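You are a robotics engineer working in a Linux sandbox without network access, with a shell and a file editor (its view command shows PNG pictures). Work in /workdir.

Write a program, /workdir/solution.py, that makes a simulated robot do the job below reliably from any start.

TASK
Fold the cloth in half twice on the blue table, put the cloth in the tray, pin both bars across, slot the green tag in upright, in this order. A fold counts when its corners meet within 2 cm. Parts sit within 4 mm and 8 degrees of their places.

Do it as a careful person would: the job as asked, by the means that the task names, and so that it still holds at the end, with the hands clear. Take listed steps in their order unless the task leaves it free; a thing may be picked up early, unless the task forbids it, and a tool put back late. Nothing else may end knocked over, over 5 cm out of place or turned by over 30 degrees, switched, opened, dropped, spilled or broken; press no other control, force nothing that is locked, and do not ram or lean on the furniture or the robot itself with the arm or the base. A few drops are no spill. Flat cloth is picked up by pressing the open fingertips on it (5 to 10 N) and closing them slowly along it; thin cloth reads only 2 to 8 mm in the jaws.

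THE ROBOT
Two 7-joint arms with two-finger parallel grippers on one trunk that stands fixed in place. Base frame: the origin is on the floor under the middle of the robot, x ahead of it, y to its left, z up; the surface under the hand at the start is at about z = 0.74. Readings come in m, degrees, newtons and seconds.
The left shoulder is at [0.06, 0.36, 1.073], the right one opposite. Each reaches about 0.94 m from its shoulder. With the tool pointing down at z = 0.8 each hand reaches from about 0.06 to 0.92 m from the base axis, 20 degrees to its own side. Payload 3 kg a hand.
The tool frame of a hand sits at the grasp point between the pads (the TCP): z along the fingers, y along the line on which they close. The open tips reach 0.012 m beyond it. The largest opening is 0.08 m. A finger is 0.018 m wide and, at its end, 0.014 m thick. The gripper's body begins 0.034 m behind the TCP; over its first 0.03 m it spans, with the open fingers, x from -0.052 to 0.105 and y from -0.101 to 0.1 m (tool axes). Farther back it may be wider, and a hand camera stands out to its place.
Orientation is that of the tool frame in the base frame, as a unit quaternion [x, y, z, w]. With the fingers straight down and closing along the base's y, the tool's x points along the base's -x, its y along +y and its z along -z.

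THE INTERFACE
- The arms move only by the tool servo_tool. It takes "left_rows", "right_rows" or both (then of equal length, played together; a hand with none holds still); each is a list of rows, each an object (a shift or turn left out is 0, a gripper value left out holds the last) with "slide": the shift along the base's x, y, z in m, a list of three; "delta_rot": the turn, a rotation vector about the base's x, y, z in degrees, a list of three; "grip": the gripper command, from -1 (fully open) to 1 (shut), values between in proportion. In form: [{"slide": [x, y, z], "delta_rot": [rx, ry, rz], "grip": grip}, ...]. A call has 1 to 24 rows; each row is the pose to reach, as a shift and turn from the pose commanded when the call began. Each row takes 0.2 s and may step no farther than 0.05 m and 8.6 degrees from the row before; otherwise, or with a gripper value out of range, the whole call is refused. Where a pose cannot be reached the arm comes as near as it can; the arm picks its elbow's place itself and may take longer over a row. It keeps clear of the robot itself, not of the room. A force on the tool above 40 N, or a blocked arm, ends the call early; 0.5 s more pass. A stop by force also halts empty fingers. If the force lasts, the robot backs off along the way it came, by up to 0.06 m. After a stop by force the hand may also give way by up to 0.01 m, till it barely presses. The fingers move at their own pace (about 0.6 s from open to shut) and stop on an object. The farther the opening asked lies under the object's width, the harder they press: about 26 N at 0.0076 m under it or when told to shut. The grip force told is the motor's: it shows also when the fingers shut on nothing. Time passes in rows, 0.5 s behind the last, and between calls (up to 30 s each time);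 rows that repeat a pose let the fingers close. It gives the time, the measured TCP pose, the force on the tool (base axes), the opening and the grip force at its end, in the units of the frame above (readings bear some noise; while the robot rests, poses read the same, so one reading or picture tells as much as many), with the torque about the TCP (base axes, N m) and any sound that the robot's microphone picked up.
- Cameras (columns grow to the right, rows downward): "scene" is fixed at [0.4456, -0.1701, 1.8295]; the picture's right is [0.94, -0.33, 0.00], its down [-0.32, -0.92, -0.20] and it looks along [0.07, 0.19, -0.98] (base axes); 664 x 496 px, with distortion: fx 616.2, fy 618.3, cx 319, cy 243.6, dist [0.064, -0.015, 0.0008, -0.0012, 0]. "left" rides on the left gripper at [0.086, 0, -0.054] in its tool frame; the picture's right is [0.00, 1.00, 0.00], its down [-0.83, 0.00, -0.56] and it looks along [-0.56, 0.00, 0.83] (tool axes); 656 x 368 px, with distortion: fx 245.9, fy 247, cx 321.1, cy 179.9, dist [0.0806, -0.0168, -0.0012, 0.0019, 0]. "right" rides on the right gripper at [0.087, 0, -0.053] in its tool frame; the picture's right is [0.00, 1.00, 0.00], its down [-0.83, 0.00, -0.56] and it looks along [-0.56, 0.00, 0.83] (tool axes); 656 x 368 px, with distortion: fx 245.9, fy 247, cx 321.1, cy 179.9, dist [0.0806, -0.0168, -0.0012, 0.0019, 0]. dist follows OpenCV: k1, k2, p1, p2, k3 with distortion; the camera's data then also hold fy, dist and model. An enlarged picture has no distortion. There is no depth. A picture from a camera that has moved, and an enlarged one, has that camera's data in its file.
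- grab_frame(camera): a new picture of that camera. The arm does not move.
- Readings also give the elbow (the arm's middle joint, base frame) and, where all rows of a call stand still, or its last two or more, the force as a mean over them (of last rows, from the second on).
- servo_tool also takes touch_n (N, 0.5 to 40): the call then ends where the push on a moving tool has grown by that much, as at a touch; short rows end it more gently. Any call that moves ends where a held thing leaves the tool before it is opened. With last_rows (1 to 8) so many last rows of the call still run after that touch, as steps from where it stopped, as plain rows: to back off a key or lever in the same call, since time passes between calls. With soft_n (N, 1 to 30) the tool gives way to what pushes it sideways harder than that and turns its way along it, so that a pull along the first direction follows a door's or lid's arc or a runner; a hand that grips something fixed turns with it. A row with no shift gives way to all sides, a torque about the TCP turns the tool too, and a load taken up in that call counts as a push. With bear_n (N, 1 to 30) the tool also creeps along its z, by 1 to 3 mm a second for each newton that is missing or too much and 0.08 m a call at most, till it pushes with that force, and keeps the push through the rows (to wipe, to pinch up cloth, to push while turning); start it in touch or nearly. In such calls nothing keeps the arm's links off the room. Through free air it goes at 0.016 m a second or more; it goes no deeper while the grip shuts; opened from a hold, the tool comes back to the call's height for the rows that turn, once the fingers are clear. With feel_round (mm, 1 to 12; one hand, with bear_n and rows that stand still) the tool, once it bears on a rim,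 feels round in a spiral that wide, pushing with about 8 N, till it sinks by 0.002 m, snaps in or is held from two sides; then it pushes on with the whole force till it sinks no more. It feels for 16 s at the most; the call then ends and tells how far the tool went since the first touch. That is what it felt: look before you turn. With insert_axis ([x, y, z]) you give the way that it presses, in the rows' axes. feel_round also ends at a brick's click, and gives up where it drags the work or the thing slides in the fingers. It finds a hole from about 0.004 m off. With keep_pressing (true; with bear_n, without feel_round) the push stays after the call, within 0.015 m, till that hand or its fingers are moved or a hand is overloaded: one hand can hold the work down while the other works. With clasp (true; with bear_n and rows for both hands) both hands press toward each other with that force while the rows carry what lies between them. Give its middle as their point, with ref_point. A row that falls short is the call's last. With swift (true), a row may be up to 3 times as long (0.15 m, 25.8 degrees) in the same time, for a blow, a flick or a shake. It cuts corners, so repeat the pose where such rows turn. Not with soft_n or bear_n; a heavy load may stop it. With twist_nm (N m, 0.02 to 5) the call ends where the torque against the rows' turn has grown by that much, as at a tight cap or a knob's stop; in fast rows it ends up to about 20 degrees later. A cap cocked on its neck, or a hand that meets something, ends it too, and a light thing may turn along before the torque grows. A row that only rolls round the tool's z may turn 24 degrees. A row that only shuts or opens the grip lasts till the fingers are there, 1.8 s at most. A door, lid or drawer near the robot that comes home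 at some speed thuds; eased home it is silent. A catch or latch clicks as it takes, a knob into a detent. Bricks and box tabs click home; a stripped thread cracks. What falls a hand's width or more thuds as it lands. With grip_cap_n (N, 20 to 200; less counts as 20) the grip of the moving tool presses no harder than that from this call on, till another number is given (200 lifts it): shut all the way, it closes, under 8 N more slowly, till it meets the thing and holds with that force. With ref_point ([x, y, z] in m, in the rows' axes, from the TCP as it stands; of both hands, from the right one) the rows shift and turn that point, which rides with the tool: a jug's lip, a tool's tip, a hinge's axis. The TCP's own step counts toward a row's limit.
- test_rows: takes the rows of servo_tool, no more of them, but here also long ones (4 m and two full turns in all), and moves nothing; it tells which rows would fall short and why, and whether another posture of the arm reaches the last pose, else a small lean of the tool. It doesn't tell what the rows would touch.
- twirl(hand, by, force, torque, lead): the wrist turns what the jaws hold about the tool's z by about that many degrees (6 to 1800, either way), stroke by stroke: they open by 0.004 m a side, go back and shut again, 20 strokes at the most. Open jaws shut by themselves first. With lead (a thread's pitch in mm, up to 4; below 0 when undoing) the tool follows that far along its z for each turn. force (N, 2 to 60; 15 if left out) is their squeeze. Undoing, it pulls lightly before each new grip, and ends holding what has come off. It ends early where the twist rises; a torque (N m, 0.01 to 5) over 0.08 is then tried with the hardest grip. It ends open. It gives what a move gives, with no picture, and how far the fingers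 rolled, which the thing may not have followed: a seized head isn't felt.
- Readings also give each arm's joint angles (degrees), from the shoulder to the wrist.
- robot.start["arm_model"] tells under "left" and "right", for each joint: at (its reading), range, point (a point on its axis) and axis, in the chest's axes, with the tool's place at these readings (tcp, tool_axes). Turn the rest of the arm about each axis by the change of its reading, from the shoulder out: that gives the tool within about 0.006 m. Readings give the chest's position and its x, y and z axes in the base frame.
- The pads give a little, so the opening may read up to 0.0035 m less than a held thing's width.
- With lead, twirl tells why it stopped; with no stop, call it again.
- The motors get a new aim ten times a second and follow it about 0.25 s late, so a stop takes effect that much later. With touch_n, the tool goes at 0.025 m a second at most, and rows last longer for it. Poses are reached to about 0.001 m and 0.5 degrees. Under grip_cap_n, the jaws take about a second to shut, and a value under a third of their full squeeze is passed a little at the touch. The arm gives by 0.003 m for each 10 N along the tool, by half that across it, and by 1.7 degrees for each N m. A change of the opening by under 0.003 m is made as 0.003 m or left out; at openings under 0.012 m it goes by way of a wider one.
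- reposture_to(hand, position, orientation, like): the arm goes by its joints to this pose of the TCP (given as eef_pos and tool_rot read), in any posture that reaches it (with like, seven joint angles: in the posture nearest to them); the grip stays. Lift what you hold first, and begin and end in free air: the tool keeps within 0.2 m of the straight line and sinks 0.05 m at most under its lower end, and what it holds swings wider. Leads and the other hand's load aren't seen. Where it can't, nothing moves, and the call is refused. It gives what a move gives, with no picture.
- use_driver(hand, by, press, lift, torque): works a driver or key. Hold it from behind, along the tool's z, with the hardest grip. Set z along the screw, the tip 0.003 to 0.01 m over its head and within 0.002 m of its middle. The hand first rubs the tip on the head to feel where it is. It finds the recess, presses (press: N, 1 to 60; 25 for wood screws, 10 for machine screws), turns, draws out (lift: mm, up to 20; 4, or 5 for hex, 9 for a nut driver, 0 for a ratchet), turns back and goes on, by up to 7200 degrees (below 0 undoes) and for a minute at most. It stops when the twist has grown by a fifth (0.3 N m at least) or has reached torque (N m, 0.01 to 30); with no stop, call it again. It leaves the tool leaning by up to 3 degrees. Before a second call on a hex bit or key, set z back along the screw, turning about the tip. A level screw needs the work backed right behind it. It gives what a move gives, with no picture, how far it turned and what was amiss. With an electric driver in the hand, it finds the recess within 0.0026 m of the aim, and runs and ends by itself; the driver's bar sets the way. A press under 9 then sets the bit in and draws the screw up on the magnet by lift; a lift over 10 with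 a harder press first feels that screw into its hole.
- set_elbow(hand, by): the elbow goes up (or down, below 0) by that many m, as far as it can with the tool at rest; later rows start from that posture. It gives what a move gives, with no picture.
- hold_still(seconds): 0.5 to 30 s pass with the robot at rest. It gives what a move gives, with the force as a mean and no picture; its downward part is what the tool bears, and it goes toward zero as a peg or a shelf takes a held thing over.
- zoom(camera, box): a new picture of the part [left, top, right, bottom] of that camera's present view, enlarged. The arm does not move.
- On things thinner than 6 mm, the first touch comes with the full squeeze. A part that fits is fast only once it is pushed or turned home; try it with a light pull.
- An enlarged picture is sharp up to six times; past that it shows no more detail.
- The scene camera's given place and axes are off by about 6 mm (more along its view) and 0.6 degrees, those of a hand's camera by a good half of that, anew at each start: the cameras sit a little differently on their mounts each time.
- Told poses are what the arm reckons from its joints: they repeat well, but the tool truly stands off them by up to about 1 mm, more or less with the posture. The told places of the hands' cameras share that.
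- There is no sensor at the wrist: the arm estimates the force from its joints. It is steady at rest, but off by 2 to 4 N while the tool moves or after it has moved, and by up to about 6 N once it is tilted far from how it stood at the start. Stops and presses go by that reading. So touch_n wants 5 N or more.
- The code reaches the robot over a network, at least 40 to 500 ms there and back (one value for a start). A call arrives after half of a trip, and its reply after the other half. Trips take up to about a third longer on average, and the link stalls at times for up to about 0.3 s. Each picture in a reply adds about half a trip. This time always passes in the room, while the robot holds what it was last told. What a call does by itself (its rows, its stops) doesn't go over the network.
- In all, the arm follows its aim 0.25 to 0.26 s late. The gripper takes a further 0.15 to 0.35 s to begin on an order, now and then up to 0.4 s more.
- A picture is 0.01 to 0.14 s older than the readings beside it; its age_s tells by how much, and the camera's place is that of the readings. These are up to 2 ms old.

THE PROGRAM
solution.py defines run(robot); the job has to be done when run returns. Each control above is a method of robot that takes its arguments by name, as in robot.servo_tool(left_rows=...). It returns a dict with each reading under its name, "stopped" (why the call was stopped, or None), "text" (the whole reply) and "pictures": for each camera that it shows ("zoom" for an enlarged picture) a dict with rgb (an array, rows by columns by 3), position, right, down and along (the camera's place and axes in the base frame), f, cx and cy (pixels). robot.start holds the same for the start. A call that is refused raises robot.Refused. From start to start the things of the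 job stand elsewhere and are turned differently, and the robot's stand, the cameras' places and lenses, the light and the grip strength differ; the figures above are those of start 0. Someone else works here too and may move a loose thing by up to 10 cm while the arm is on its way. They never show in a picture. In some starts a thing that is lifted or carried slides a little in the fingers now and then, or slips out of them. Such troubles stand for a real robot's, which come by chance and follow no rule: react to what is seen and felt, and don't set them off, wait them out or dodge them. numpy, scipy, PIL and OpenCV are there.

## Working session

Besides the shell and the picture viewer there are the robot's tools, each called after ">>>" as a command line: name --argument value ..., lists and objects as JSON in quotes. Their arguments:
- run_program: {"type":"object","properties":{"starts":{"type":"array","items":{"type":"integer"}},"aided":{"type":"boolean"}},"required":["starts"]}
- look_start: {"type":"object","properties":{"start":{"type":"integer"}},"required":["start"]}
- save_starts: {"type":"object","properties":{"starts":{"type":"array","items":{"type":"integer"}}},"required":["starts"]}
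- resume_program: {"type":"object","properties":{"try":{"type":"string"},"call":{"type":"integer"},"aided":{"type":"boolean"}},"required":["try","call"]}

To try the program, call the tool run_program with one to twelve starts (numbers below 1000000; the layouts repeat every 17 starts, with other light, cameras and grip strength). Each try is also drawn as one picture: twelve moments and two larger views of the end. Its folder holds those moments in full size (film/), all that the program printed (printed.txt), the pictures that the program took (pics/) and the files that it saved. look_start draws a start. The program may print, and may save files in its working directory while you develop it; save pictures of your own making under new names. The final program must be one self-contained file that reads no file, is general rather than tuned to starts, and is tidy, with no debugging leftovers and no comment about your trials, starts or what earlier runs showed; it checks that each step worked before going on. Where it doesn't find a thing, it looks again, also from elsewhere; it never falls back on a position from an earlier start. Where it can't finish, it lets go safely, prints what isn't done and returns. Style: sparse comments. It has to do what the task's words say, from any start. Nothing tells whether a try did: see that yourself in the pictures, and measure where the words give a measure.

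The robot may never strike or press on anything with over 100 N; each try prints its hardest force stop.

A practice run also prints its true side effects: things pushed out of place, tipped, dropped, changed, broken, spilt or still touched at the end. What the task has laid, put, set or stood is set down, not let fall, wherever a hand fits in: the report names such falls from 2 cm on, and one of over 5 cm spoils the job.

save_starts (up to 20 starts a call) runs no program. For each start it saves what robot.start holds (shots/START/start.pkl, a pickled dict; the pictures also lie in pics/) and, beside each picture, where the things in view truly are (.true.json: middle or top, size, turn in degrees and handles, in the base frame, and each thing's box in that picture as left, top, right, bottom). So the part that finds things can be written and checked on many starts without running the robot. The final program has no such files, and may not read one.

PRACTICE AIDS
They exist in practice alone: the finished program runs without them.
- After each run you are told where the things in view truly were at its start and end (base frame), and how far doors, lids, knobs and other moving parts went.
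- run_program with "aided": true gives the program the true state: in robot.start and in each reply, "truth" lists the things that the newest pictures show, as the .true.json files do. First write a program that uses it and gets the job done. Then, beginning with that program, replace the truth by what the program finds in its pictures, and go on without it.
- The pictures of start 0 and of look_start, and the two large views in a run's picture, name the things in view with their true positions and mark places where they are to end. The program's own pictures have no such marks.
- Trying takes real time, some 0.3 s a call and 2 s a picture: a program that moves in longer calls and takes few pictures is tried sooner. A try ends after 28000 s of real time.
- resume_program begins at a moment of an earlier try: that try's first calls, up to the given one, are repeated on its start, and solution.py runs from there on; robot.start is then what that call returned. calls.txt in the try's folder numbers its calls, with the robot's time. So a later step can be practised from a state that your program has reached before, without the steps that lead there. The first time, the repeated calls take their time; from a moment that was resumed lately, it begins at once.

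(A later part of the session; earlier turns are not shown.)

```bash
cd /workdir; ls; wc -l src/*; cat lg.sh seg.sh mk.sh; ls -d */ | head -50
```

```text
__pycache__
ck
crop.py
dev
ed.py
geo.py
last.sh
lg.sh
mk.sh
mont.py
p.py
pics
res.sh
runs
seg.sh
shots
solution.py
src
src_bak1
src_bak2
src_bak3
src_bak4
src_bak5
src_bak6
src_bak7
start0
t_a.py
t_bars.py
t_c.py
t_cal.py
t_fb.py
t_gap.py
t_hem.py
t_hem2.py
t_hole.py
t_hole2.py
t_ik.py
t_ik2.py
t_lays.py
t_lib.py
t_old.py
t_pin.py
t_s.py
t_st.py
t_tab.py
t_tip.py
t_tip2.py
t_tip3.py
t_tray.py
t_v.py
view
  144 src/a_base.py
  142 src/b_see.py
  262 src/c_find.py
  166 src/d_arms.py
   77 src/dbg.py
  715 src/e_job.py
   14 src/f_run.py
 1520 total
#!/bin/bash
# lg.sh runprefix [regex]
for d in /workdir/runs/$1*; do echo "== $(basename $d)"; grep -E "${2:-REL|STEP|MISHAP|CRASH|Mishap|GiveUp|Error|STOP [^s]|limit|left the}" $d/log.txt | sed 's/np.float64//g;s/array//g;s/  */ /g' | cut -c1-${W:-170}; done
#!/bin/bash
# seg.sh run t0 t1 [filter-out]
awk -v a=$2 -v b=$3 '$1>=a && $1<=b' /workdir/runs/$1/log.txt | grep -vE "${4:-hole score|hem mark|end width|^ *[0-9.]* bar 0|rod score|^ *[0-9.]* tray 0}" | sed 's/np.float64//g;s/array//g;s/  */ /g;s/\[ /[/g' | cut -c1-${W:-170}
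#!/bin/bash
# dev build: mk.sh extra files
cd /workdir; cat src/a_base.py src/dbg.py src/b_see.py src/c_find.py src/d_arms.py src/e_job.py "$@" > solution.py; python -m py_compile solution.py
__pycache__/
ck/
dev/
pics/
runs/
shots/
src/
src_bak1/
src_bak2/
src_bak3/
src_bak4/
src_bak5/
src_bak6/
src_bak7/
start0/
view/
```

```bash
cd /workdir; cat src/a_base.py src/b_see.py
```

```text
"""Fold a cloth twice, lay it in the tray, pin both bars across it and slot the green tag in.

The second fold is made over one of the bars, which then carries the cloth to the tray.
"""
import re
from contextlib import suppress
from itertools import permutations, product

import cv2
import numpy as np
from scipy.ndimage import map_coordinates, median_filter
from scipy.optimize import least_squares
from scipy.spatial.transform import Rotation

X, Y, Z = np.eye(3)
HANDS = ("left", "right")
SIDE = {"left": 1, "right": -1}
SHOULDER = {"left": np.array([0.06, 0.36, 1.073]), "right": np.array([0.06, -0.36, 1.073])}
CAMERA = np.array([0.086, 0, -0.054])
CAMERA_AXES = np.array([[0, 1, 0], [-0.83, 0, -0.56], [-0.56, 0, 0.83]])
FINGER_ROW = 228
STRETCH = 0.705

TABLE = 0.74
CLOTH = (0.26, 0.36)
BAR = (0.25, 0.022)
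BAR_HEIGHT = 0.016
HOLE = 0.113
BAR_GRIP = TABLE + 0.0155
BAR_PITCH = -6
ROD_GRIP = 0.085
ROD_LEAD = 0.029
SPAN = 0.16
EDGE = 0.195
LEGS = 0.338
HANG = 0.995
MEET = 0.02
SLACKS = (0, 0.001, 0.002, 0.003)
TRAY = (0.257, 0.207)
RIM = TABLE + 0.035
PINS = (-0.05, 0.05)
POCKET = -0.135
TAG = (0.05, 0.07)
TAG_THICKNESS = 0.004
TAG_TOP = TABLE + 0.075
TAG_GRIP = TAG_TOP - 0.012


class GiveUp(Exception):
    """The job cannot be finished."""


class Mishap(Exception):
    """A move did not go as planned; the step may be tried again."""


def vec(*values):
    return np.array(values, float)


def unit(v):
    return v / np.linalg.norm(v)


def level(p, z):
    return vec(p[0], p[1], z)


def heading(yaw):
    return vec(np.cos(np.radians(yaw)), np.sin(np.radians(yaw)), 0)


def bearing(v):
    return float(np.degrees(np.arctan2(v[1], v[0])))


def wrap(angle, period=360):
    return (angle + period / 2) % period - period / 2


def spin(axis, angle):
    return Rotation.from_rotvec(axis * angle, degrees=True)


def facing(yaw, pitch=0.0):
    """Fingers down and closing across `yaw`; the camera rides behind, and rises with `pitch`."""
    return spin(Z, yaw) * spin(Y, pitch + 180)


def yaw_of(turn):
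    return bearing(turn.apply(Y)) - 90


def wrist_yaw(hand, turn):
    """The yaw of a turn, counted within the range that this wrist can sweep."""
    centre = -90 if hand == "left" else 70
    return centre + wrap(yaw_of(turn) - centre)


def opposed(hand, course, pitch):
    """The turn with which the hands face each other, the right one looking along `course`."""
    return facing(course - 180 * (hand == "left"), pitch)


def walk(offsets, step):
    """Evenly spaced points along a chain of offsets from the origin."""
    chain = np.array([np.zeros(3), *offsets])
    way = np.r_[0, np.cumsum(np.linalg.norm(np.diff(chain, axis=0), axis=1))]
    marks = np.linspace(0, way[-1], int(np.ceil(way[-1] / step)) + 1)[1:]
    return np.transpose([np.interp(marks, way, part) for part in chain.T])


def opening(width):
    return float(np.clip(1 - width / 0.04, -1, 1))


def outside(a, b, size):
    """Signed distance from the outline of a centred rectangle."""
    return np.maximum(np.abs(a) - size[0] / 2, np.abs(b) - size[1] / 2)


def gap_to(points, thing, size):
    """Signed distance from the outline of a thing, given as (middle, heading)."""
    offset = points - thing[0]
    return outside(offset @ heading(thing[1]), offset @ heading(thing[1] + 90), size)


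def stretch(hand, position, turn):
    """How far the wrist is from the shoulder in this pose."""
    along = turn.apply(Z)
    offset = position - 0.207 * along - SHOULDER[hand]
    return float(np.hypot(offset @ along, np.linalg.norm(np.cross(offset, along)) - 0.088))


def leaning(hand, position, turn, pivot, axis=None, most=40):
    """The pose, swung about the pivot no further than it takes to bring it within reach."""
    outward = np.cross(level(pivot - SHOULDER[hand], 0), Z)
    axis = unit(outward) if axis is None else axis * np.sign(axis @ outward)
    for angle in range(most + 1):
        swing = spin(axis, angle)
        pose = pivot + swing.apply(position - pivot), swing * turn
        if stretch(hand, *pose) <= STRETCH:
            break
    return pose


class View:
    """A picture and its camera; `mount` corrects the camera's told turn (rad) and place (m)."""

    def __init__(self, picture, mount=np.zeros(6), jaws=np.inf):
        self.picture, self.rgb, self.jaws = picture, picture["rgb"].astype(np.float32), jaws
        self.remount(mount)

    def remount(self, mount):
        told = np.array([self.picture[k] for k in ("right", "down", "along")], float)
        self.axes = Rotation.from_rotvec(mount[:3]).as_matrix() @ told
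        self.eye = np.array(self.picture["position"], float) + mount[3:] @ told

    def project(self, points):
        c = self.picture
        k1, k2, p1, p2, k3 = c.get("dist", np.zeros(5))
        q = (points - self.eye) @ self.axes.T
        x, y = np.clip(np.moveaxis(q[..., :2] / np.maximum(q[..., 2:], 1e-6), -1, 0), -1.6, 1.6)
        r = x * x + y * y
        gain = 1 + r * (k1 + r * (k2 + r * k3))
        return (c["cx"] + c["f"] * (x * gain + 2 * p1 * x * y + p2 * (r + 2 * x * x)),
                c["cy"] + c.get("fy", c["f"]) * (y * gain + 2 * p2 * x * y + p1 * (r + 2 * y * y)))

    def shows(self, points):
        u, v = self.project(points)
        clear = (v < FINGER_ROW) | (np.abs(u - self.picture["cx"]) < 1170 * (self.jaws - 0.02))
        return clear & (u > 1) & (v > 1) & (u < self.rgb.shape[1] - 2) & (v < self.rgb.shape[0] - 2)


class Plan:
    """A view redrawn to scale on a plane: rows run along `first`, columns along `second`."""

    def __init__(self, view, centre, reach, step, first=X, second=None):
        self.centre, self.step, self.first = centre, step, first
        self.second = np.cross(Z, first) if second is None else second
        self.half = np.round(np.array(reach) / step).astype(int)
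        self.points = self.at(*np.indices(2 * self.half + 1))
        u, v = (a.astype(np.float32) for a in view.project(self.points))
        self.rgb = np.maximum(cv2.remap(view.rgb, u, v, cv2.INTER_CUBIC, borderMode=cv2.BORDER_REPLICATE), 1)
        self.seen = view.shows(self.points)

    def at(self, row, column):
        return self.centre + self.step * (np.multiply.outer(row - self.half[0], self.first)
                                          + np.multiply.outer(column - self.half[1], self.second))

    def index(self, points):
        return [(points - self.centre) @ axis / self.step + half
                for axis, half in zip((self.first, self.second), self.half)]

    def blur(self, image, sigma):
        return cv2.GaussianBlur(image.astype(np.float32), (0, 0), sigma / self.step)

    def match(self, image, shape, reach, turns):
        """The best place and turn of a template shape(along, across), and its score."""
        span = np.arange(-int(reach / self.step), int(reach / self.step) + 1) * self.step
        a, b = np.meshgrid(span, span, indexing="ij")
        image = (image * self.seen).astype(np.float32)
        best = None
        for turn in turns:
            c, s, _ = heading(turn)
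            kernel = shape(c * a + s * b, c * b - s * a).astype(np.float32)
            score = cv2.filter2D(image, -1, kernel / np.abs(kernel).sum(), borderType=cv2.BORDER_CONSTANT)
            if best is None or score.max() > best[2]:
                best = (self.at(*np.unravel_index(score.argmax(), score.shape)),
                        bearing(self.first) + turn, float(score.max()))
        return best


def ramp(x, low, high):
    return np.clip((x - low) / (high - low), 0, 1)


def contrast(rgb, first, second):
    return (rgb[..., first] - rgb[..., second]) / (rgb[..., first] + rgb[..., second] + 8)


def blueness(rgb):
    return ramp(contrast(rgb, 2, 0), -0.02, 0.06) * ramp(rgb[..., 2], 45, 70)


def yellowness(rgb):
    return ramp(contrast(rgb, 1, 2), 0.2, 0.32) * (np.abs(contrast(rgb, 0, 1) - 0.07) < 0.12)


def greenness(rgb):
    return ramp(np.minimum(contrast(rgb, 1, 0), contrast(rgb, 1, 2)), 0.05, 0.15)


def tint(plan, first, second):
    rgb = plan.blur(plan.rgb, 0.0004) + 4
    return np.log(rgb[..., first] / rgb[..., second])


def patches(mask, least):
    """The mask without its specks of fewer pixels."""
    _, labels, stats, _ = cv2.connectedComponentsWithStats(mask.astype(np.uint8))
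    return (labels > 0) & (stats[labels, cv2.CC_STAT_AREA] >= least)


def table_colour(plan):
    blue = plan.seen & (contrast(plan.rgb, 2, 0) > 0.07)
    return np.median(plan.rgb[blue if blue.any() else ...].reshape(-1, 3), axis=0)


def edge_shape(size, width):
    def shape(a, b):
        d = outside(a, b, size) / width
        return -d * np.exp(-d * d)
    return shape


def find_mount(views, middle, yaw):
    """The camera correction under which all views of the flat cloth agree, if there is one."""
    def mismatch(mount):
        samples = []
        for view, plan, layer, (eye, axes) in zip(views, plans, layers, told):
            view.remount(mount)
            rays = (points - view.eye) @ view.axes.T @ axes
            hits = eye + rays * (middle[2] - eye[2]) / rays[:, 2:]
            samples.append(map_coordinates(layer, plan.index(hits), order=1, mode="nearest"))
        return np.concatenate([(samples[i] - samples[j])[shown[i] & shown[j]]
                               for i in range(len(views)) for j in range(i)])

    middle, half = level(middle, TABLE + 0.002), np.array(CLOTH) / 2
    told = [(view.eye, view.axes) for view in views]
    plans = [Plan(view, middle, half + 0.05, 0.001, heading(yaw)) for view in views]
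    lights = [np.log(plan.rgb[..., 0] + plan.rgb[..., 2] + 10) for plan in plans]
    grid = (slice(35, -35, 3),) * 2
    points = plans[0].points[grid].reshape(-1, 3)
    shown = [(plan.blur(plan.seen, 0.008) > 0.97)[grid].ravel() for plan in plans]
    usual = np.repeat([0.006, 0.003], 3)
    for mount in np.r_[np.zeros((1, 6)), 2 * np.diag(usual), -2 * np.diag(usual)]:
        for sigma, doubt in ((0.006, 4), (0.002, 1)):
            layers = [plan.blur(light, sigma) - plan.blur(light, 2.5 * sigma) for plan, light in zip(plans, lights)]
            layers = [layer / layer[grid].ravel()[seen].std() for layer, seen in zip(layers, shown)]
            mount = least_squares(lambda m: np.r_[mismatch(m), doubt * m / usual], mount, x_scale=usual,
                                  loss="soft_l1", f_scale=0.5, max_nfev=12).x
        if np.std(mismatch(mount)) < 0.45:
            note("mismatch", np.std(mismatch(mount)))  # dbg
            return mount
    return None
```

```bash
cd /workdir; cat src/c_find.py
```

```text
def cloth_cover(plan):
    """1 on the cloth, white and stripes alike, and 0 on the table."""
    blue, table = plan.rgb[..., 2], table_colour(plan)[2]
    white = np.percentile(blue[plan.seen], 97) if plan.seen.any() else 255
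    cover = ramp(blue, 0.7 * table + 0.3 * white, 0.4 * table + 0.6 * white + 1)
    return cover * (contrast(plan.rgb, 2, 0) > -0.1)


def find_table(view):
    """The blue table's near right corner."""
    def shape(a, b):
        d = np.maximum(-a, -b) / 0.008
        return -d * np.exp(-d * d)

    plan = Plan(view, vec(0.4, -0.33, TABLE), (0.3, 0.35), 0.003)
    place, _, score = plan.match(blueness(plan.rgb), shape, 0.2, [0])
    return place if score > 0.2 else None


def find_cloth(view, near, reach, width=CLOTH[0]):
    """The middle and the turn of the cloth, lying open or as a strip of that width."""
    plan = Plan(view, level(near, TABLE + 0.002), np.array(CLOTH) / 2 + reach + 0.03, 0.003)
    cover = plan.blur(cloth_cover(plan), 0.003)
    place, yaw, score = plan.match(cover, edge_shape((width, CLOTH[1]), 0.02), 0.26, range(-30, 31, 2))
    return (place, yaw) if score > 0.25 else None


def find_cloth_end(view, near, outward, width):
    """The middle of a short edge of the flat cloth, if it is as wide as it should be."""
    plan = Plan(view, level(near, TABLE + 0.002), (0.07, width / 2 + 0.04), 0.0005, outward)
    cover = (plan.blur(cloth_cover(plan), 0.001) > 0.5).astype(np.uint8)
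    labels = cv2.connectedComponents(cv2.morphologyEx(cover, cv2.MORPH_CLOSE, np.ones((21, 21))))[1]
    cover = (labels > 0) & (labels == labels[20, plan.half[1]])
    rows, columns = np.nonzero(cv2.morphologyEx(cover.astype(np.uint8), cv2.MORPH_OPEN, np.ones((13, 13))))
    corners = []
    for side in (-1, 1):
        column = plan.half[1] + side * width / 2 / plan.step
        reach = rows + side * columns
        if not len(reach):
            return None
        tip = reach > reach.max() - 0.008 / plan.step
        corner = rows[tip].max(), side * (side * columns[tip]).max()
        if np.hypot(corner[0] - plan.half[0], corner[1] - column) > 0.05 / plan.step or not plan.seen[corner]:
            return None
        corners.append(plan.at(*corner))
    note("  end width", round(np.linalg.norm(corners[0] - corners[1]) * 1000))  # dbg
    return (corners[0] + corners[1]) / 2 if abs(np.linalg.norm(corners[0] - corners[1]) - width) < 0.015 else None


def find_leg_tip(view, near, along):
    """Where the outermost corner of a leg that hangs over the table appears, in the level plane through `near`."""
    plan = Plan(view, near, (0.07, 0.022), 0.0004, along)
    shade = cv2.blur(tint(plan, 2, 0), (1, 3))
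    table = np.maximum(median_filter(shade, (1, 25)), np.percentile(shade, 70) - 0.15)
    cloth = cv2.morphologyEx(((shade < table - 0.05) & plan.seen).astype(np.uint8), cv2.MORPH_CLOSE, np.ones((9, 7)))
    rows, columns = np.nonzero(patches(cloth, 300))
    if not len(rows) or rows.max() > len(shade) - 10:
        raise Mishap("the cloth is not seen hanging from the rod")
    return plan.at(rows.max() - 1, columns[rows > rows.max() - 0.008 / plan.step].mean())


def find_hem(view, near, along):
    """Both corners of a leg that has been laid down; each layer ends in a dark stripe with white beside it."""
    def band(image, first, last):
        return np.mean([np.roll(image, -k, 1) for k in range(first, last)], axis=0)

    plan = Plan(view, near, (0.045, 0.06), 0.0004, along, np.cross(along, Z))
    blue, light = tint(plan, 2, 1), np.log(plan.blur(plan.rgb[..., 0], 0.0004) + 4)
    darker = np.minimum(band(light, 3, 12), band(light, 14, 32)) - band(light, -9, -3)
    bluer = band(blue, -9, -3) - np.maximum(band(blue, 3, 32) + 0.1, np.median(blue[-20:]))
    hems = patches((darker > 0.3) & (bluer > 0.07) & plan.seen, 30)
    hems[:, -32:] = False
    top = np.nonzero(hems.any(1))[0].max(initial=0)
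    hems[:, np.abs(np.arange(hems.shape[1]) - np.argmax(hems[max(top - 12, 0):].any(0)) + 10) > 45] = False
    rows = np.nonzero(hems.any(1))[0][-70:]
    if len(rows) < 40:
        return None
    rise = np.gradient(light, axis=1)
    edge = median_filter([k + rise[row, k:k + 9].argmax() for row, k in zip(rows, hems[rows].argmax(1))], 5)
    edge, rows = np.interp(np.arange(rows[0], top + 1), rows, edge).astype(int), np.arange(rows[0], top + 1)
    # The upper layer's edge shows as a bright line across the stripe, or as a step in it.
    stripe = band(light, -9, -3)[rows, edge]
    marks = (stripe - median_filter(stripe, 15) + 0.1 * np.abs(np.gradient(edge)))[:-4]
    upper = marks.argmax() if marks.max() > 0.12 else len(rows) - 1
    note("  hem mark", round(marks.max(), 2))  # dbg
    return np.array([plan.at(rows[k], np.median(edge[max(k - 7, 0):max(k - 1, 1)]) - 13) for k in (len(rows) - 1, upper)])


def find_corners(view, hem, along):
    """The folded cloth's four corners, given where the lower pair was laid.

    The top corner, white on white, is told by the first stripe that has no other one close behind it.
    """
    ahead = np.cross(along, Z)
    plan = Plan(view, hem[0] + 0.025 * ahead + 0.004 * Z, (0.04, 0.06), 0.0004, along, ahead)
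    red, shade = plan.blur(plan.rgb[..., 0], 0.0005), tint(plan, 2, 0)
    bright = red > np.percentile(red, 85)
    white = patches((red > 0.8 * np.median(red[bright])) & (shade < np.median(shade[bright]) + 0.07), 400)
    if not white.any():
        return None
    inside = cv2.morphologyEx(np.pad(white, 40).astype(np.uint8), cv2.MORPH_CLOSE, np.ones((1, 31)))[40:-40, 40:-40] > 0
    count, labels = cv2.connectedComponents(patches(inside & (shade > np.median(shade[white]) + 0.2), 150).astype(np.uint8))
    ends = []
    for label in range(1, count):
        rows, columns = np.nonzero(labels == label)
        if rows.min() < 10:
            ends.append(plan.at(rows.max(), columns[rows > rows.max() - 25].mean()))
    ends.sort(key=lambda end: end @ ahead)
    tops = [end - 0.008 * ahead for end, following in zip(ends, ends[1:]) if (following - end) @ ahead > 0.0195]
    rows, columns = np.nonzero(white)
    outermost = np.argmax(rows - columns)
    corners = np.array([*hem, plan.at(rows[outermost], columns[outermost]), *tops[:1]])[:, :2]
    global DBG; DBG = plan, white, labels, corners  # dbg
    note("REL corners", ((corners - hem[0][:2]) * 1000).round().tolist())  # dbg
    return corners if tops else None


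def find_tray(view, near, reach):
    """The middle of the tray's rim and its turn: first by its grey outline, then by the rim's bright line."""
    def rim_line(a, b):
        return np.exp(-(outside(a, b, TRAY) / 0.002) ** 2) * ((np.abs(a) < 0.11) | (np.abs(b) < 0.085))

    def misfit(pose):
        points = place + vec(pose[0], pose[1], 0) + spin(Z, yaw + pose[2]).apply(rim * (1 + pose[3]))
        return 1 - map_coordinates(lines, plan.index(points), order=1)

    plan = Plan(view, level(near, RIM), np.array(TRAY) / 2 + reach + 0.02, 0.002)
    tint = contrast(plan.rgb, 2, 0) / max(contrast(table_colour(plan), 2, 0), 0.05)
    grey = (1 - ramp(tint, 0.35, 0.75)) * (1 - cloth_cover(plan))
    place, yaw, score = plan.match(grey - 0.5, edge_shape(TRAY, 0.008), 0.18, range(-36, 37, 2))
    if score < 0.14:
        return None
    s0 = score  # dbg
    plan = Plan(view, place, np.array(TRAY) / 2 + 0.02, 0.001, heading(yaw))
    light = np.log(plan.rgb[..., 0] + plan.rgb[..., 1] + 10)
    lines = np.clip(plan.blur(light, 0.001) - plan.blur(light, 0.003), -0.1, 0.1) * 10
    place, yaw, score = plan.match(lines, rim_line, 0.145, np.arange(-2, 2.1, 0.5))
    if score < 0.25:
        return None
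    t = np.linspace(-0.42, 0.42, 80)
    rim = np.concatenate([np.c_[a + 0 * t, b + 0 * t, 0 * t] for a, b in ((t, 0.5), (t, -0.5), (0.5, t), (-0.5, t))])
    rim *= (*TRAY, 0)
    pose = least_squares(misfit, np.zeros(4), x_scale=(0.001, 0.001, 0.5, 0.01)).x
    note("tray", round(s0, 2), round(score, 2), pose * (1000, 1000, 1, 100))  # dbg
    return place + vec(pose[0], pose[1], 0), yaw + pose[2]


def find_bars(view, near, reach):
    """The middles and headings of the bars that lie flat on the table."""
    def shape(a, b):
        d = outside(a, b, BAR)
        return (d < 0) - 0.5 * (np.abs(d - 0.01) < 0.006)

    plan = Plan(view, level(near, TABLE + BAR_HEIGHT), (reach + 0.13,) * 2, 0.003)
    yellow, bars = yellowness(plan.rgb), []
    for _ in range(2):
        place, yaw, score = plan.match(yellow, shape, 0.15, range(0, 180, 3))
        note("bar", round(score, 2))  # dbg
        if score < 0.33:
            break
        yellow[gap_to(plan.points, (place, yaw), BAR) < 0.002] = 0
        bars.append((place, yaw))
    return bars


def find_hole(view, near, axis=X, across=None):
    """The middle of a bar's hole, in the plane of its top face."""
    def shape(a, b):
        r = np.hypot(a, b)
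        ring, disc = (r > 0.0055) & (r < 0.009), r < 0.0045
        return ring / ring.sum() - disc / disc.sum()

    plan = Plan(view, near, (0.026, 0.02), 0.00025, axis, across)
    light = plan.rgb[..., 1] / max(np.percentile(plan.rgb[..., 1] * yellowness(plan.rgb), 85), 60)
    face = ramp(light, 0.65, 0.9) * ramp(contrast(plan.rgb, 1, 2), 0.1, 0.2)
    place, _, score = plan.match(face, shape, 0.009, [0])
    note("  hole score", round(score, 2))  # dbg
    return place if score > 0.27 else None


def refine_bar(view, middle, course):
    """A bar's middle and heading by its two holes."""
    first, second = (find_hole(view, middle + end * HOLE * heading(course), heading(course)) for end in (-1, 1))
    if first is None or second is None or abs(np.linalg.norm(second - first) - 2 * HOLE) > 0.007:
        return None
    return (first + second) / 2, bearing(second - first)


def find_rod(view, near, course):
    """The middle and heading of a bar of which only the near end shows from under the cloth."""
    def shape(a, b):
        d = np.maximum(-a, np.abs(b) - BAR[1] / 2) / 0.006
        return -d * np.exp(-d * d) * (a < 0.07)

    plan = Plan(view, near - 0.1 * heading(course), (0.15, 0.13), 0.0015, heading(course))
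    end, course, score = plan.match(yellowness(plan.rgb), shape, 0.075, range(-30, 31))
    note("  rod score", round(score, 2))  # dbg
    hole = find_hole(view, end + 0.012 * heading(course), heading(course)) if score > 0.25 else None
    return None if hole is None else (hole + HOLE * heading(course), course)


def find_sag(view, tip, ahead):
    """How far the lower edge of a rod's end face, seen from the front, lies under the given place."""
    plan = Plan(view, tip - 0.025 * Z, (0.045, 0.018), 0.0005, -Z, ahead)
    paint = (contrast(plan.rgb, 1, 2) > 0.45) & (np.abs(contrast(plan.rgb, 0, 1) - 0.12) < 0.17) & plan.seen
    rows = np.nonzero(paint.sum(1) > 0.008 / plan.step)[0]
    if len(rows) < 5:
        raise Mishap("the rod's tip is not to be seen")
    return (tip - plan.at(rows.max(), 0))[2]


def is_pinned(view, middle, course):
    """Whether both ends of a bar lie on the rim at this place, judged by its far top edge in a slanted view."""
    plan = Plan(view, level(middle, RIM + BAR_HEIGHT), (0.04, 0.15), 0.0005, heading(course - 90))
    yellow = patches((yellowness(plan.rgb) > 0.5) & plan.seen, 2000)
    rows, columns = np.nonzero(yellow)
    if not len(rows):
        return False
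    across, along = (rows - plan.half[0]) * plan.step, (columns - plan.half[1]) * plan.step
    edges = [across[np.abs(along - end * 0.09) < 0.008].max(initial=-1) - BAR[1] / 2 - 0.002 for end in (-1, 1)]
    note("REL pinned", np.round(np.array([*edges, along.min() + BAR[0] / 2, along.max() - BAR[0] / 2]) * 1000, 1))  # dbg
    return np.abs([*edges, (along.min() + along.max()) / 2]).max() < 0.005


def find_green(view, near, reach, step=0.002):
    """The outline of the largest green patch, in the level plane through `near`."""
    plan = Plan(view, near, (reach + 0.04,) * 2, step)
    green = ((plan.blur(greenness(plan.rgb), step) > 0.5) & plan.seen).astype(np.uint8)
    outlines = cv2.findContours(green, cv2.RETR_EXTERNAL, cv2.CHAIN_APPROX_NONE)[0]
    hull = max((cv2.convexHull(outline) for outline in outlines), key=cv2.contourArea, default=None)
    if hull is None or cv2.contourArea(hull) * step ** 2 < 1e-4:
        return None
    return plan.at(*hull[:, 0, ::-1].T)


def find_tag(view, near):
    """The middle and heading of the upright green tag's top edge, seen slantwise from one face."""
    ring = find_green(view, level(near, TAG_TOP), 0.04, 0.0004)
    if ring is None:
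        return None
    away, sides = unit(level(ring.mean(0) - view.eye, 0)), []
    for a, b in permutations(ring, 2):
        beyond = np.cross(Z, unit(b - a))
        if abs(np.linalg.norm(b - a) - TAG[0]) < 0.005 and beyond @ away > 0.3 and ((ring - a) @ beyond).max() < 0.002:
            sides.append((np.linalg.norm(b - a), (a + b) / 2 - 0.001 * beyond, bearing(b - a)))
    return max(sides, key=lambda side: side[0])[1:] if sides else None


def find_fallen_tag(view, near):
    """The middle of the green tag if it lies flat, and the heading of its top end, where the lettering is."""
    ring = find_green(view, level(near, TABLE + TAG_THICKNESS), 0.1, 0.001)
    if ring is None:
        return None
    centre, size, turn = cv2.minAreaRect(ring[:, :2].astype(np.float32))
    note("  fallen size", np.round(np.array(size) * 1000))  # dbg
    if np.abs(np.sort(size) - TAG).max() > 0.008:
        return None
    middle, course = level(centre, ring[0, 2]), turn + 90 * (size[1] > size[0])
    red = Plan(view, middle, (0.03, 0.02), 0.0005, heading(course)).rgb[..., 0]
    return middle, wrap(course + 180 * (red[:60].mean() > red[60:].mean()))
```

```bash
cd /workdir; cat src/d_arms.py src/f_run.py src/dbg.py dev/r3.py
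```

```text
class Arms:
    """Moves and cameras, in poses of the base frame."""

    def __init__(self, robot):
        self.robot, self.reading = robot, robot.start
        self.mount = {hand: np.zeros(6) for hand in HANDS}

    def place(self, hand):
        return vec(*self.reading[hand + "_eef_pos"])

    def turn(self, hand):
        return Rotation.from_quat(self.reading[hand + "_tool_rot"])

    def pose(self, hand):
        return self.place(hand), self.turn(hand)

    def width(self, hand):
        return self.reading[hand + "_grip_width"]

    def holds(self, hand):
        return self.reading[hand + "_grip_force"] > 5 and self.width(hand) > 0.001

    def play(self, paths, **options):
        """Runs rows of (position, turn, width or None); True if a touch ended them."""
        first, alarms = 0, 0
        while first < len(next(iter(paths.values()))):
            rows = {hand: path[first:first + 24] for hand, path in paths.items()}
            orders = {hand + "_rows": [self.row(hand, *row) for row in rows[hand]] for hand in rows}
            self.reading = self.robot.servo_tool(**orders, **options)
            stop = self.reading["stopped"] or ("out of reach" if "out of reach" in self.reading["text"] else "")
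            moved(self, rows, stop)  # dbg
            # Cloth that shifts in the jaws is reported as lost, though they still read its thickness.
            alarm = re.search(r"row (\d+) \((\w+) hand\): the held thing left", stop)
            if alarm and self.width(alarm[2]) > 0.001 and alarms < 4:
                first, alarms = first + int(alarm[1]) - 1, alarms + 1
            elif "as much as was asked" in stop:
                return True
            elif stop:
                raise Mishap(stop)
            else:
                first += 24
        return False

    def row(self, hand, position, turn, width):
        start, start_turn = self.pose(hand)
        row = {"slide": (position - start).tolist(),
               "delta_rot": (turn * start_turn.inv()).as_rotvec(degrees=True).tolist()}
        return row if width is None else dict(row, grip=opening(width))

    def move(self, goals, step=0.04, width=None, rest=0, **options):
        """Takes hands straight to their (position, turn), never twisting a wrist the short way past its stop."""
        legs, count = {}, 1
        for hand, (position, turn) in goals.items():
            start, start_turn = self.pose(hand)
            yaws = wrist_yaw(hand, start_turn), wrist_yaw(hand, turn)
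            tilt = spin(Z, -yaws[0]) * start_turn
            change = (spin(Z, -yaws[1]) * turn * tilt.inv()).as_rotvec(degrees=True)
            legs[hand] = (start, position - start, yaws[0], yaws[1] - yaws[0], tilt, change)
            count = max(count, np.linalg.norm(position - start) / step,
                        (abs(yaws[1] - yaws[0]) + np.linalg.norm(change)) / 8)
        shares = list(np.linspace(0, 1, int(np.ceil(count)) + 1)[1:]) + [1] * rest
        return self.play({hand: [(start + t * way, spin(Z, yaw + t * twist) * spin(change, t) * tilt, width)
                                 for t in shares]
                          for hand, (start, way, yaw, twist, tilt, change) in legs.items()}, **options)

    def go(self, hand, position, turn=None, **options):
        return self.move({hand: (position, self.turn(hand) if turn is None else turn)}, **options)

    def lower(self, hand, goal, step=0.005, force=9):
        """Feels its way down to the goal; False if something is in the way. A single stop may be noise."""
        for _ in range(2):
            if not self.go(hand, goal, step=step, touch_n=force) or self.place(hand)[2] < goal[2] + 0.003:
                return True
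        return False

    def shift(self, hands, way, **options):
        return self.move({hand: (self.place(hand) + way, self.turn(hand)) for hand in hands}, **options)

    def trace(self, hands, offsets, step=0.012, **options):
        """Shifts hands at an even pace through a chain of offsets from where they are."""
        self.play({hand: [(self.place(hand) + point, self.turn(hand), None) for point in walk(offsets, step)]
                   for hand in hands}, **options)

    def between(self):
        return (self.place("left") + self.place("right")) / 2

    def swing(self, hands, start, goal, angle, step=0.02, pace=4):
        """Gently carries a point of what the hands hold from start to goal, turning it about the upright."""
        angle = wrap(angle)
        count = int(np.pi / 2 * max(np.linalg.norm(goal - start) / step, abs(angle) / pace, 2))
        paths = {hand: [] for hand in hands}
        for t in [*(0.5 - 0.5 * np.cos(np.linspace(0, np.pi, count + 2)[1:])), 1, 1]:
            for hand in hands:
                position, turn = self.pose(hand)
                point = start + t * (goal - start) + spin(Z, t * angle).apply(position - start)
                paths[hand].append((*leaning(hand, point, spin(Z, t * angle) * turn, point), None))
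        self.play(paths)

    def grip(self, hands, widths, **options):
        self.play({hand: [(*self.pose(hand), width) for width in widths] for hand in hands}, **options)

    def rise(self, hand, height):
        position, turn = self.pose(hand)
        if position[2] < height - 0.005:
            self.go(hand, level(position, height), step=0.025)

    def let_go(self, *hands):
        """Sets down what the hands hold, and lifts them off it."""
        held = [hand for hand in hands if self.holds(hand)]
        drop = min((self.place(hand)[2] - BAR_GRIP for hand in held), default=0)
        if drop > 0.005:
            with suppress(Mishap):
                self.shift(held, -drop * Z, step=0.005, touch_n=8)
        for hand in hands:
            with suppress(Mishap):
                self.grip([hand], [np.clip(self.width(hand) + 0.012, 0.034, 0.08)] * 2)
            with suppress(Mishap):
                self.rise(hand, 0.88)

    def home(self, *hands):
        for hand in hands:
            self.rise(hand, 0.92)
        self.move({hand: (vec(0.42, SHOULDER[hand][1] * 1.4, 1.05), facing(0)) for hand in hands}, width=0.08)
        for hand in hands:
            self.settle(hand)

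    def view(self, camera, fingers=True):
        reply = self.robot.grab_frame(camera=camera)
        picture = reply["pictures"][camera]
        saw(self, camera, reply)  # dbg
        if camera == "scene":
            return View(picture)
        return View(picture, self.mount[camera], self.width(camera) if fingers else np.inf)

    def zoom(self, hand, point):
        """An enlarged view round a point, by the hand's camera."""
        position, turn = self.pose(hand)
        lens, half = self.robot.start["pictures"][hand], np.array([120, 70])
        ray = CAMERA_AXES @ (turn.inv().apply(point - position) - CAMERA)
        pixel = lens["f"] * ray[:2] / ray[2] + (lens["cx"], lens["cy"])
        pixel = np.clip(pixel, half, lens["rgb"].shape[1::-1] - half).astype(int)
        reply = self.robot.zoom(camera=hand, box=np.r_[pixel - half, pixel + half].tolist())
        saw(self, hand, reply, "z")  # dbg
        return View(reply["pictures"]["zoom"], self.mount[hand])

    def settle(self, hand, pace=360):
        """Brings the elbow back over the line from shoulder to tool, where the joints have most room."""
        position, turn = self.pose(hand)
        joints, out = vec(*self.reading[hand + "_joint angles"]), bearing(position - SHOULDER[hand])
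        change = vec(-SIDE[hand] * out, 0, 0, joints[3], 0, 45, SIDE[hand] * (wrist_yaw(hand, turn) - out)) - joints
        drift = np.abs(change[[0, 2, 4]]).max()
        for share in np.linspace(0, 1, int(np.ceil((drift - 15) / pace)) + 1)[1:] if drift > 15 else ():
            with suppress(self.robot.Refused):
                self.reading = self.robot.reposture_to(hand=hand, position=position.tolist(), orientation=turn.as_quat().tolist(),
                                                       like=(joints + share * change).tolist())
                moved(self, [hand], "settle")  # dbg

    def look(self, hand, target, yaw, pitch, distance, close=False, **options):
        """A view of the target by the hand's camera, which faces along `yaw`."""
        turn, slant = facing(yaw, pitch), np.radians(25 - pitch)
        eye = target + distance * (Z * np.cos(slant) - heading(yaw) * np.sin(slant))
        self.rise(hand, 0.88)
        self.go(hand, *leaning(hand, eye - turn.apply(CAMERA), turn, target), rest=1, **options)
        return self.zoom(hand, target) if close else self.view(hand)


def run(robot):
    job = Job(robot)
    try:
        job.work()
    except (GiveUp, Mishap, robot.Refused) as trouble:
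        print(f"Not done: {', '.join(job.to_do)} ({trouble}).")
        with suppress(robot.Refused):
            job.arms.let_go(*HANDS)
    else:
        print("Done.")
    with suppress(Mishap, robot.Refused):
        job.arms.home(*HANDS)


import pickle
np.set_printoptions(precision=2, suppress=True, linewidth=200)
_LOG = open("log.txt", "w")
_S = dict(n=0, truth=[], t=0)
def note(*a):
    _LOG.write("%6.1f " % _S["t"] + " ".join(str(x) for x in a) + "\n"); _LOG.flush()
def moved(arms, rows, stop):
    _S["t"] = arms.reading["time_s"]; _S["truth"] = arms.reading.get("truth") or []
    note("  mv", " | ".join("%s %s w%.1f F%s J%s" % (h[0], (arms.pose(h)[0] * 1000).round(1), arms.width(h) * 1000, np.round(arms.reading[h + "_wrist_force"]).astype(int), np.round(arms.reading[h + "_joint angles"]).astype(int)) for h in rows), ("STOP " + stop[:80]) if stop else "")
    if stop == "out of reach": note("STOP", [l for l in arms.reading["text"].split("\n") if "reach" in l], [arms.reading[h + "_joint angles"] for h in rows])
def saw(arms, camera, reply, name=""):
    _S["n"] += 1; _S["truth"] = reply.get("truth") or []
    pic = reply["pictures"].get("zoom") or reply["pictures"][camera]
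    base = "%03d_%s%s" % (_S["n"], camera[0], name); note("  pic", base)
    cv2.imwrite(base + ".png", pic["rgb"][:, :, ::-1])
    pickle.dump(dict(pic, rgb=None, truth=_S["truth"], mount=arms.mount.get(camera), poses={h: arms.pose(h) for h in HANDS}, widths={h: arms.width(h) for h in HANDS}), open(base + ".pkl", "wb"))
def truths(name): return [t for t in _S["truth"] if t["name"] == name]
def check(job, what, *a):
    mm = lambda p, q: ((np.array(p) - q)[:2] * 1000).round(1)
    if what in ("survey", "tray") and job.tray:
        for t in truths("tray"):
            if "top" in t: note("ERR tray", mm(job.tray[0], t["top"]), round(job.tray[1] - t["yaw"] - 90, 2))
    if what in ("survey", "tag") and job.tag:
        for t in truths("green tag"): note("ERR tag", mm(job.tag[0], t["centre"]), round(wrap(job.tag[1] - t["yaw"], 180), 1))
    if what == "survey":
        note("survey", job.corner, job.cloth, job.tray, job.tag, job.bars)
        for t in truths("blue table"): note("ERR corner", job.corner is not None and mm(job.corner, vec(*t["top"]) - vec(0.299, 0.665, 0)))
    if what == "bar":
        for t in truths("keeper bar"):
            if np.linalg.norm(mm(a[0], t["centre"])) < 30: note("ERR bar", mm(a[0], t["centre"]), round(wrap(a[1] - t["yaw"], 180), 1))
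    if what == "held":
        p, q = job.arms.pose(a[0]); yaw = bearing(q.apply(Y)) - 90
        for t in truths("keeper bar") + truths("green tag"):
            d = spin(Z, -yaw).apply(vec(*t["centre"]) - p)
            if abs(d[1]) < 0.02 and np.linalg.norm(d) < 0.13: note("HELD", t["name"], (d * 1000).round(1), "yaw", round(wrap(t["yaw"] - yaw, 180), 1), "tilt", t["tilt"], t["foot_top_z"])
    if what == "ends":
        for t in truths("cloth"):
            k = np.array(t["own_corners"]); k = k[np.argsort(-k[:, 1])]
            note("ERR ends", [None if a[0][h] is None else mm(a[0][h], q.mean(0)) for h, q in zip(HANDS, (k[:2], k[2:]))])
def corners(job):
    for cam in (None, "left", "right", "scene"):
        if cam: job.arms.view(cam)
        for t in truths("cloth"): return np.array(t["own_corners"]), t
def strip(job, name):
    if "truth" not in job.arms.reading: return
    k, t = corners(job)
    note("REL %6s" % name, "L", ((k[0] - k[3]) * 1000).round(), "R", ((k[1] - k[2]) * 1000).round(), "from rod", job.rod and ((k.mean(0) - job.rod[0]) * 1000).round(), "top", t["top_z"])
def flat(job, name):
    if "truth" not in job.arms.reading: return
    k, t = corners(job); l, r = job.arms.pose("left")[0], job.arms.pose("right")[0]; f = lambda a: ((a) * 1000).round().astype(int)
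    note("FLAT %6s" % name, "L in/out", f(level(k[0] - l, k[0][2] - TABLE)), f(level(k[3] - l, k[3][2] - TABLE)), "R", f(level(k[1] - r, k[1][2] - TABLE)), f(level(k[2] - r, k[2][2] - TABLE)), "h", f(l[2] - TABLE))
def say(job, name):
    if "truth" not in job.arms.reading: return
    k, t = corners(job); k = k[[3, 0, 1, 2]]; r, q = job.arms.pose("right"); u = heading(yaw_of(q)); v = np.cross(u, Z)
    gap = max(np.linalg.norm(k[i] - k[j]) for i in range(4) for j in range(i)) * 1000
    f = lambda a: " ".join("%4.0f" % (x * 1000) for x in a)
    note("REL %-7s" % name, "x", f((k - r) @ v), "| u", f((k - r) @ u), "| L", f(r[2] - k[:, 2]), "| GAP %.0f" % gap, "top", t["top_z"], "p%d" % _S["n"])
class Counted:
    def __init__(s, robot): s.r = robot; s.n = 0; s.start = robot.start; s.Refused = robot.Refused; s.last = robot.start
    def __getattr__(s, name):
        def call(**k):
            s.n += 1; s.last = getattr(s.r, name)(**k); return s.last
        return call
def ckey(r): return "/workdir/ck/%.1f_%.4f_%.4f.pkl" % (r["time_s"], r["left_eef_pos"][0], r["right_eef_pos"][1])
def steps(robot, job, plan):
    import glob
    first = 0
    if robot.start["time_s"] > 0:
        name, state, arms = pickle.load(open(min(glob.glob(ckey(robot.start).split("_")[0] + "_*"), key=lambda f: np.abs(np.array(f[:-4].split("_")[1:], float) - np.array(ckey(robot.start)[:-4].split("_")[1:], float)).sum()), "rb")); first = [p[0] for p in plan].index(name)
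        job.__dict__.update(state); job.arms.__dict__.update(arms); note("RESUMED", name)
    for name, step in plan[first:]:
        if robot.n:
            job.arms.reading = robot.hold_still(seconds=0.5)
            pickle.dump((name, {k: v for k, v in job.__dict__.items() if k != "arms"}, {k: v for k, v in job.arms.__dict__.items() if k not in ("robot", "reading")}), open(ckey(robot.last), "wb"))
        note("STEP", name, "call", robot.n); step()


def run(robot):
    robot = Counted(robot); job = Job(robot); arms = job.arms
    A = lambda n, *h: (n, lambda: job.attempt(getattr(job, n), *h))
    P = lambda n: (n, getattr(job, n))
    try:
        steps(robot, job, [P("prepare"), A("fold_lengthwise", *HANDS), P("hang_on_rod"), P("fold_crosswise"), P("stow"), P("pin_bars"), A("slot_tag", *HANDS)])
        arms.home(*HANDS); say(job, "END")
    except Exception:
        import traceback; note("CRASH", traceback.format_exc()[-500:].replace("\n", " | "))
```

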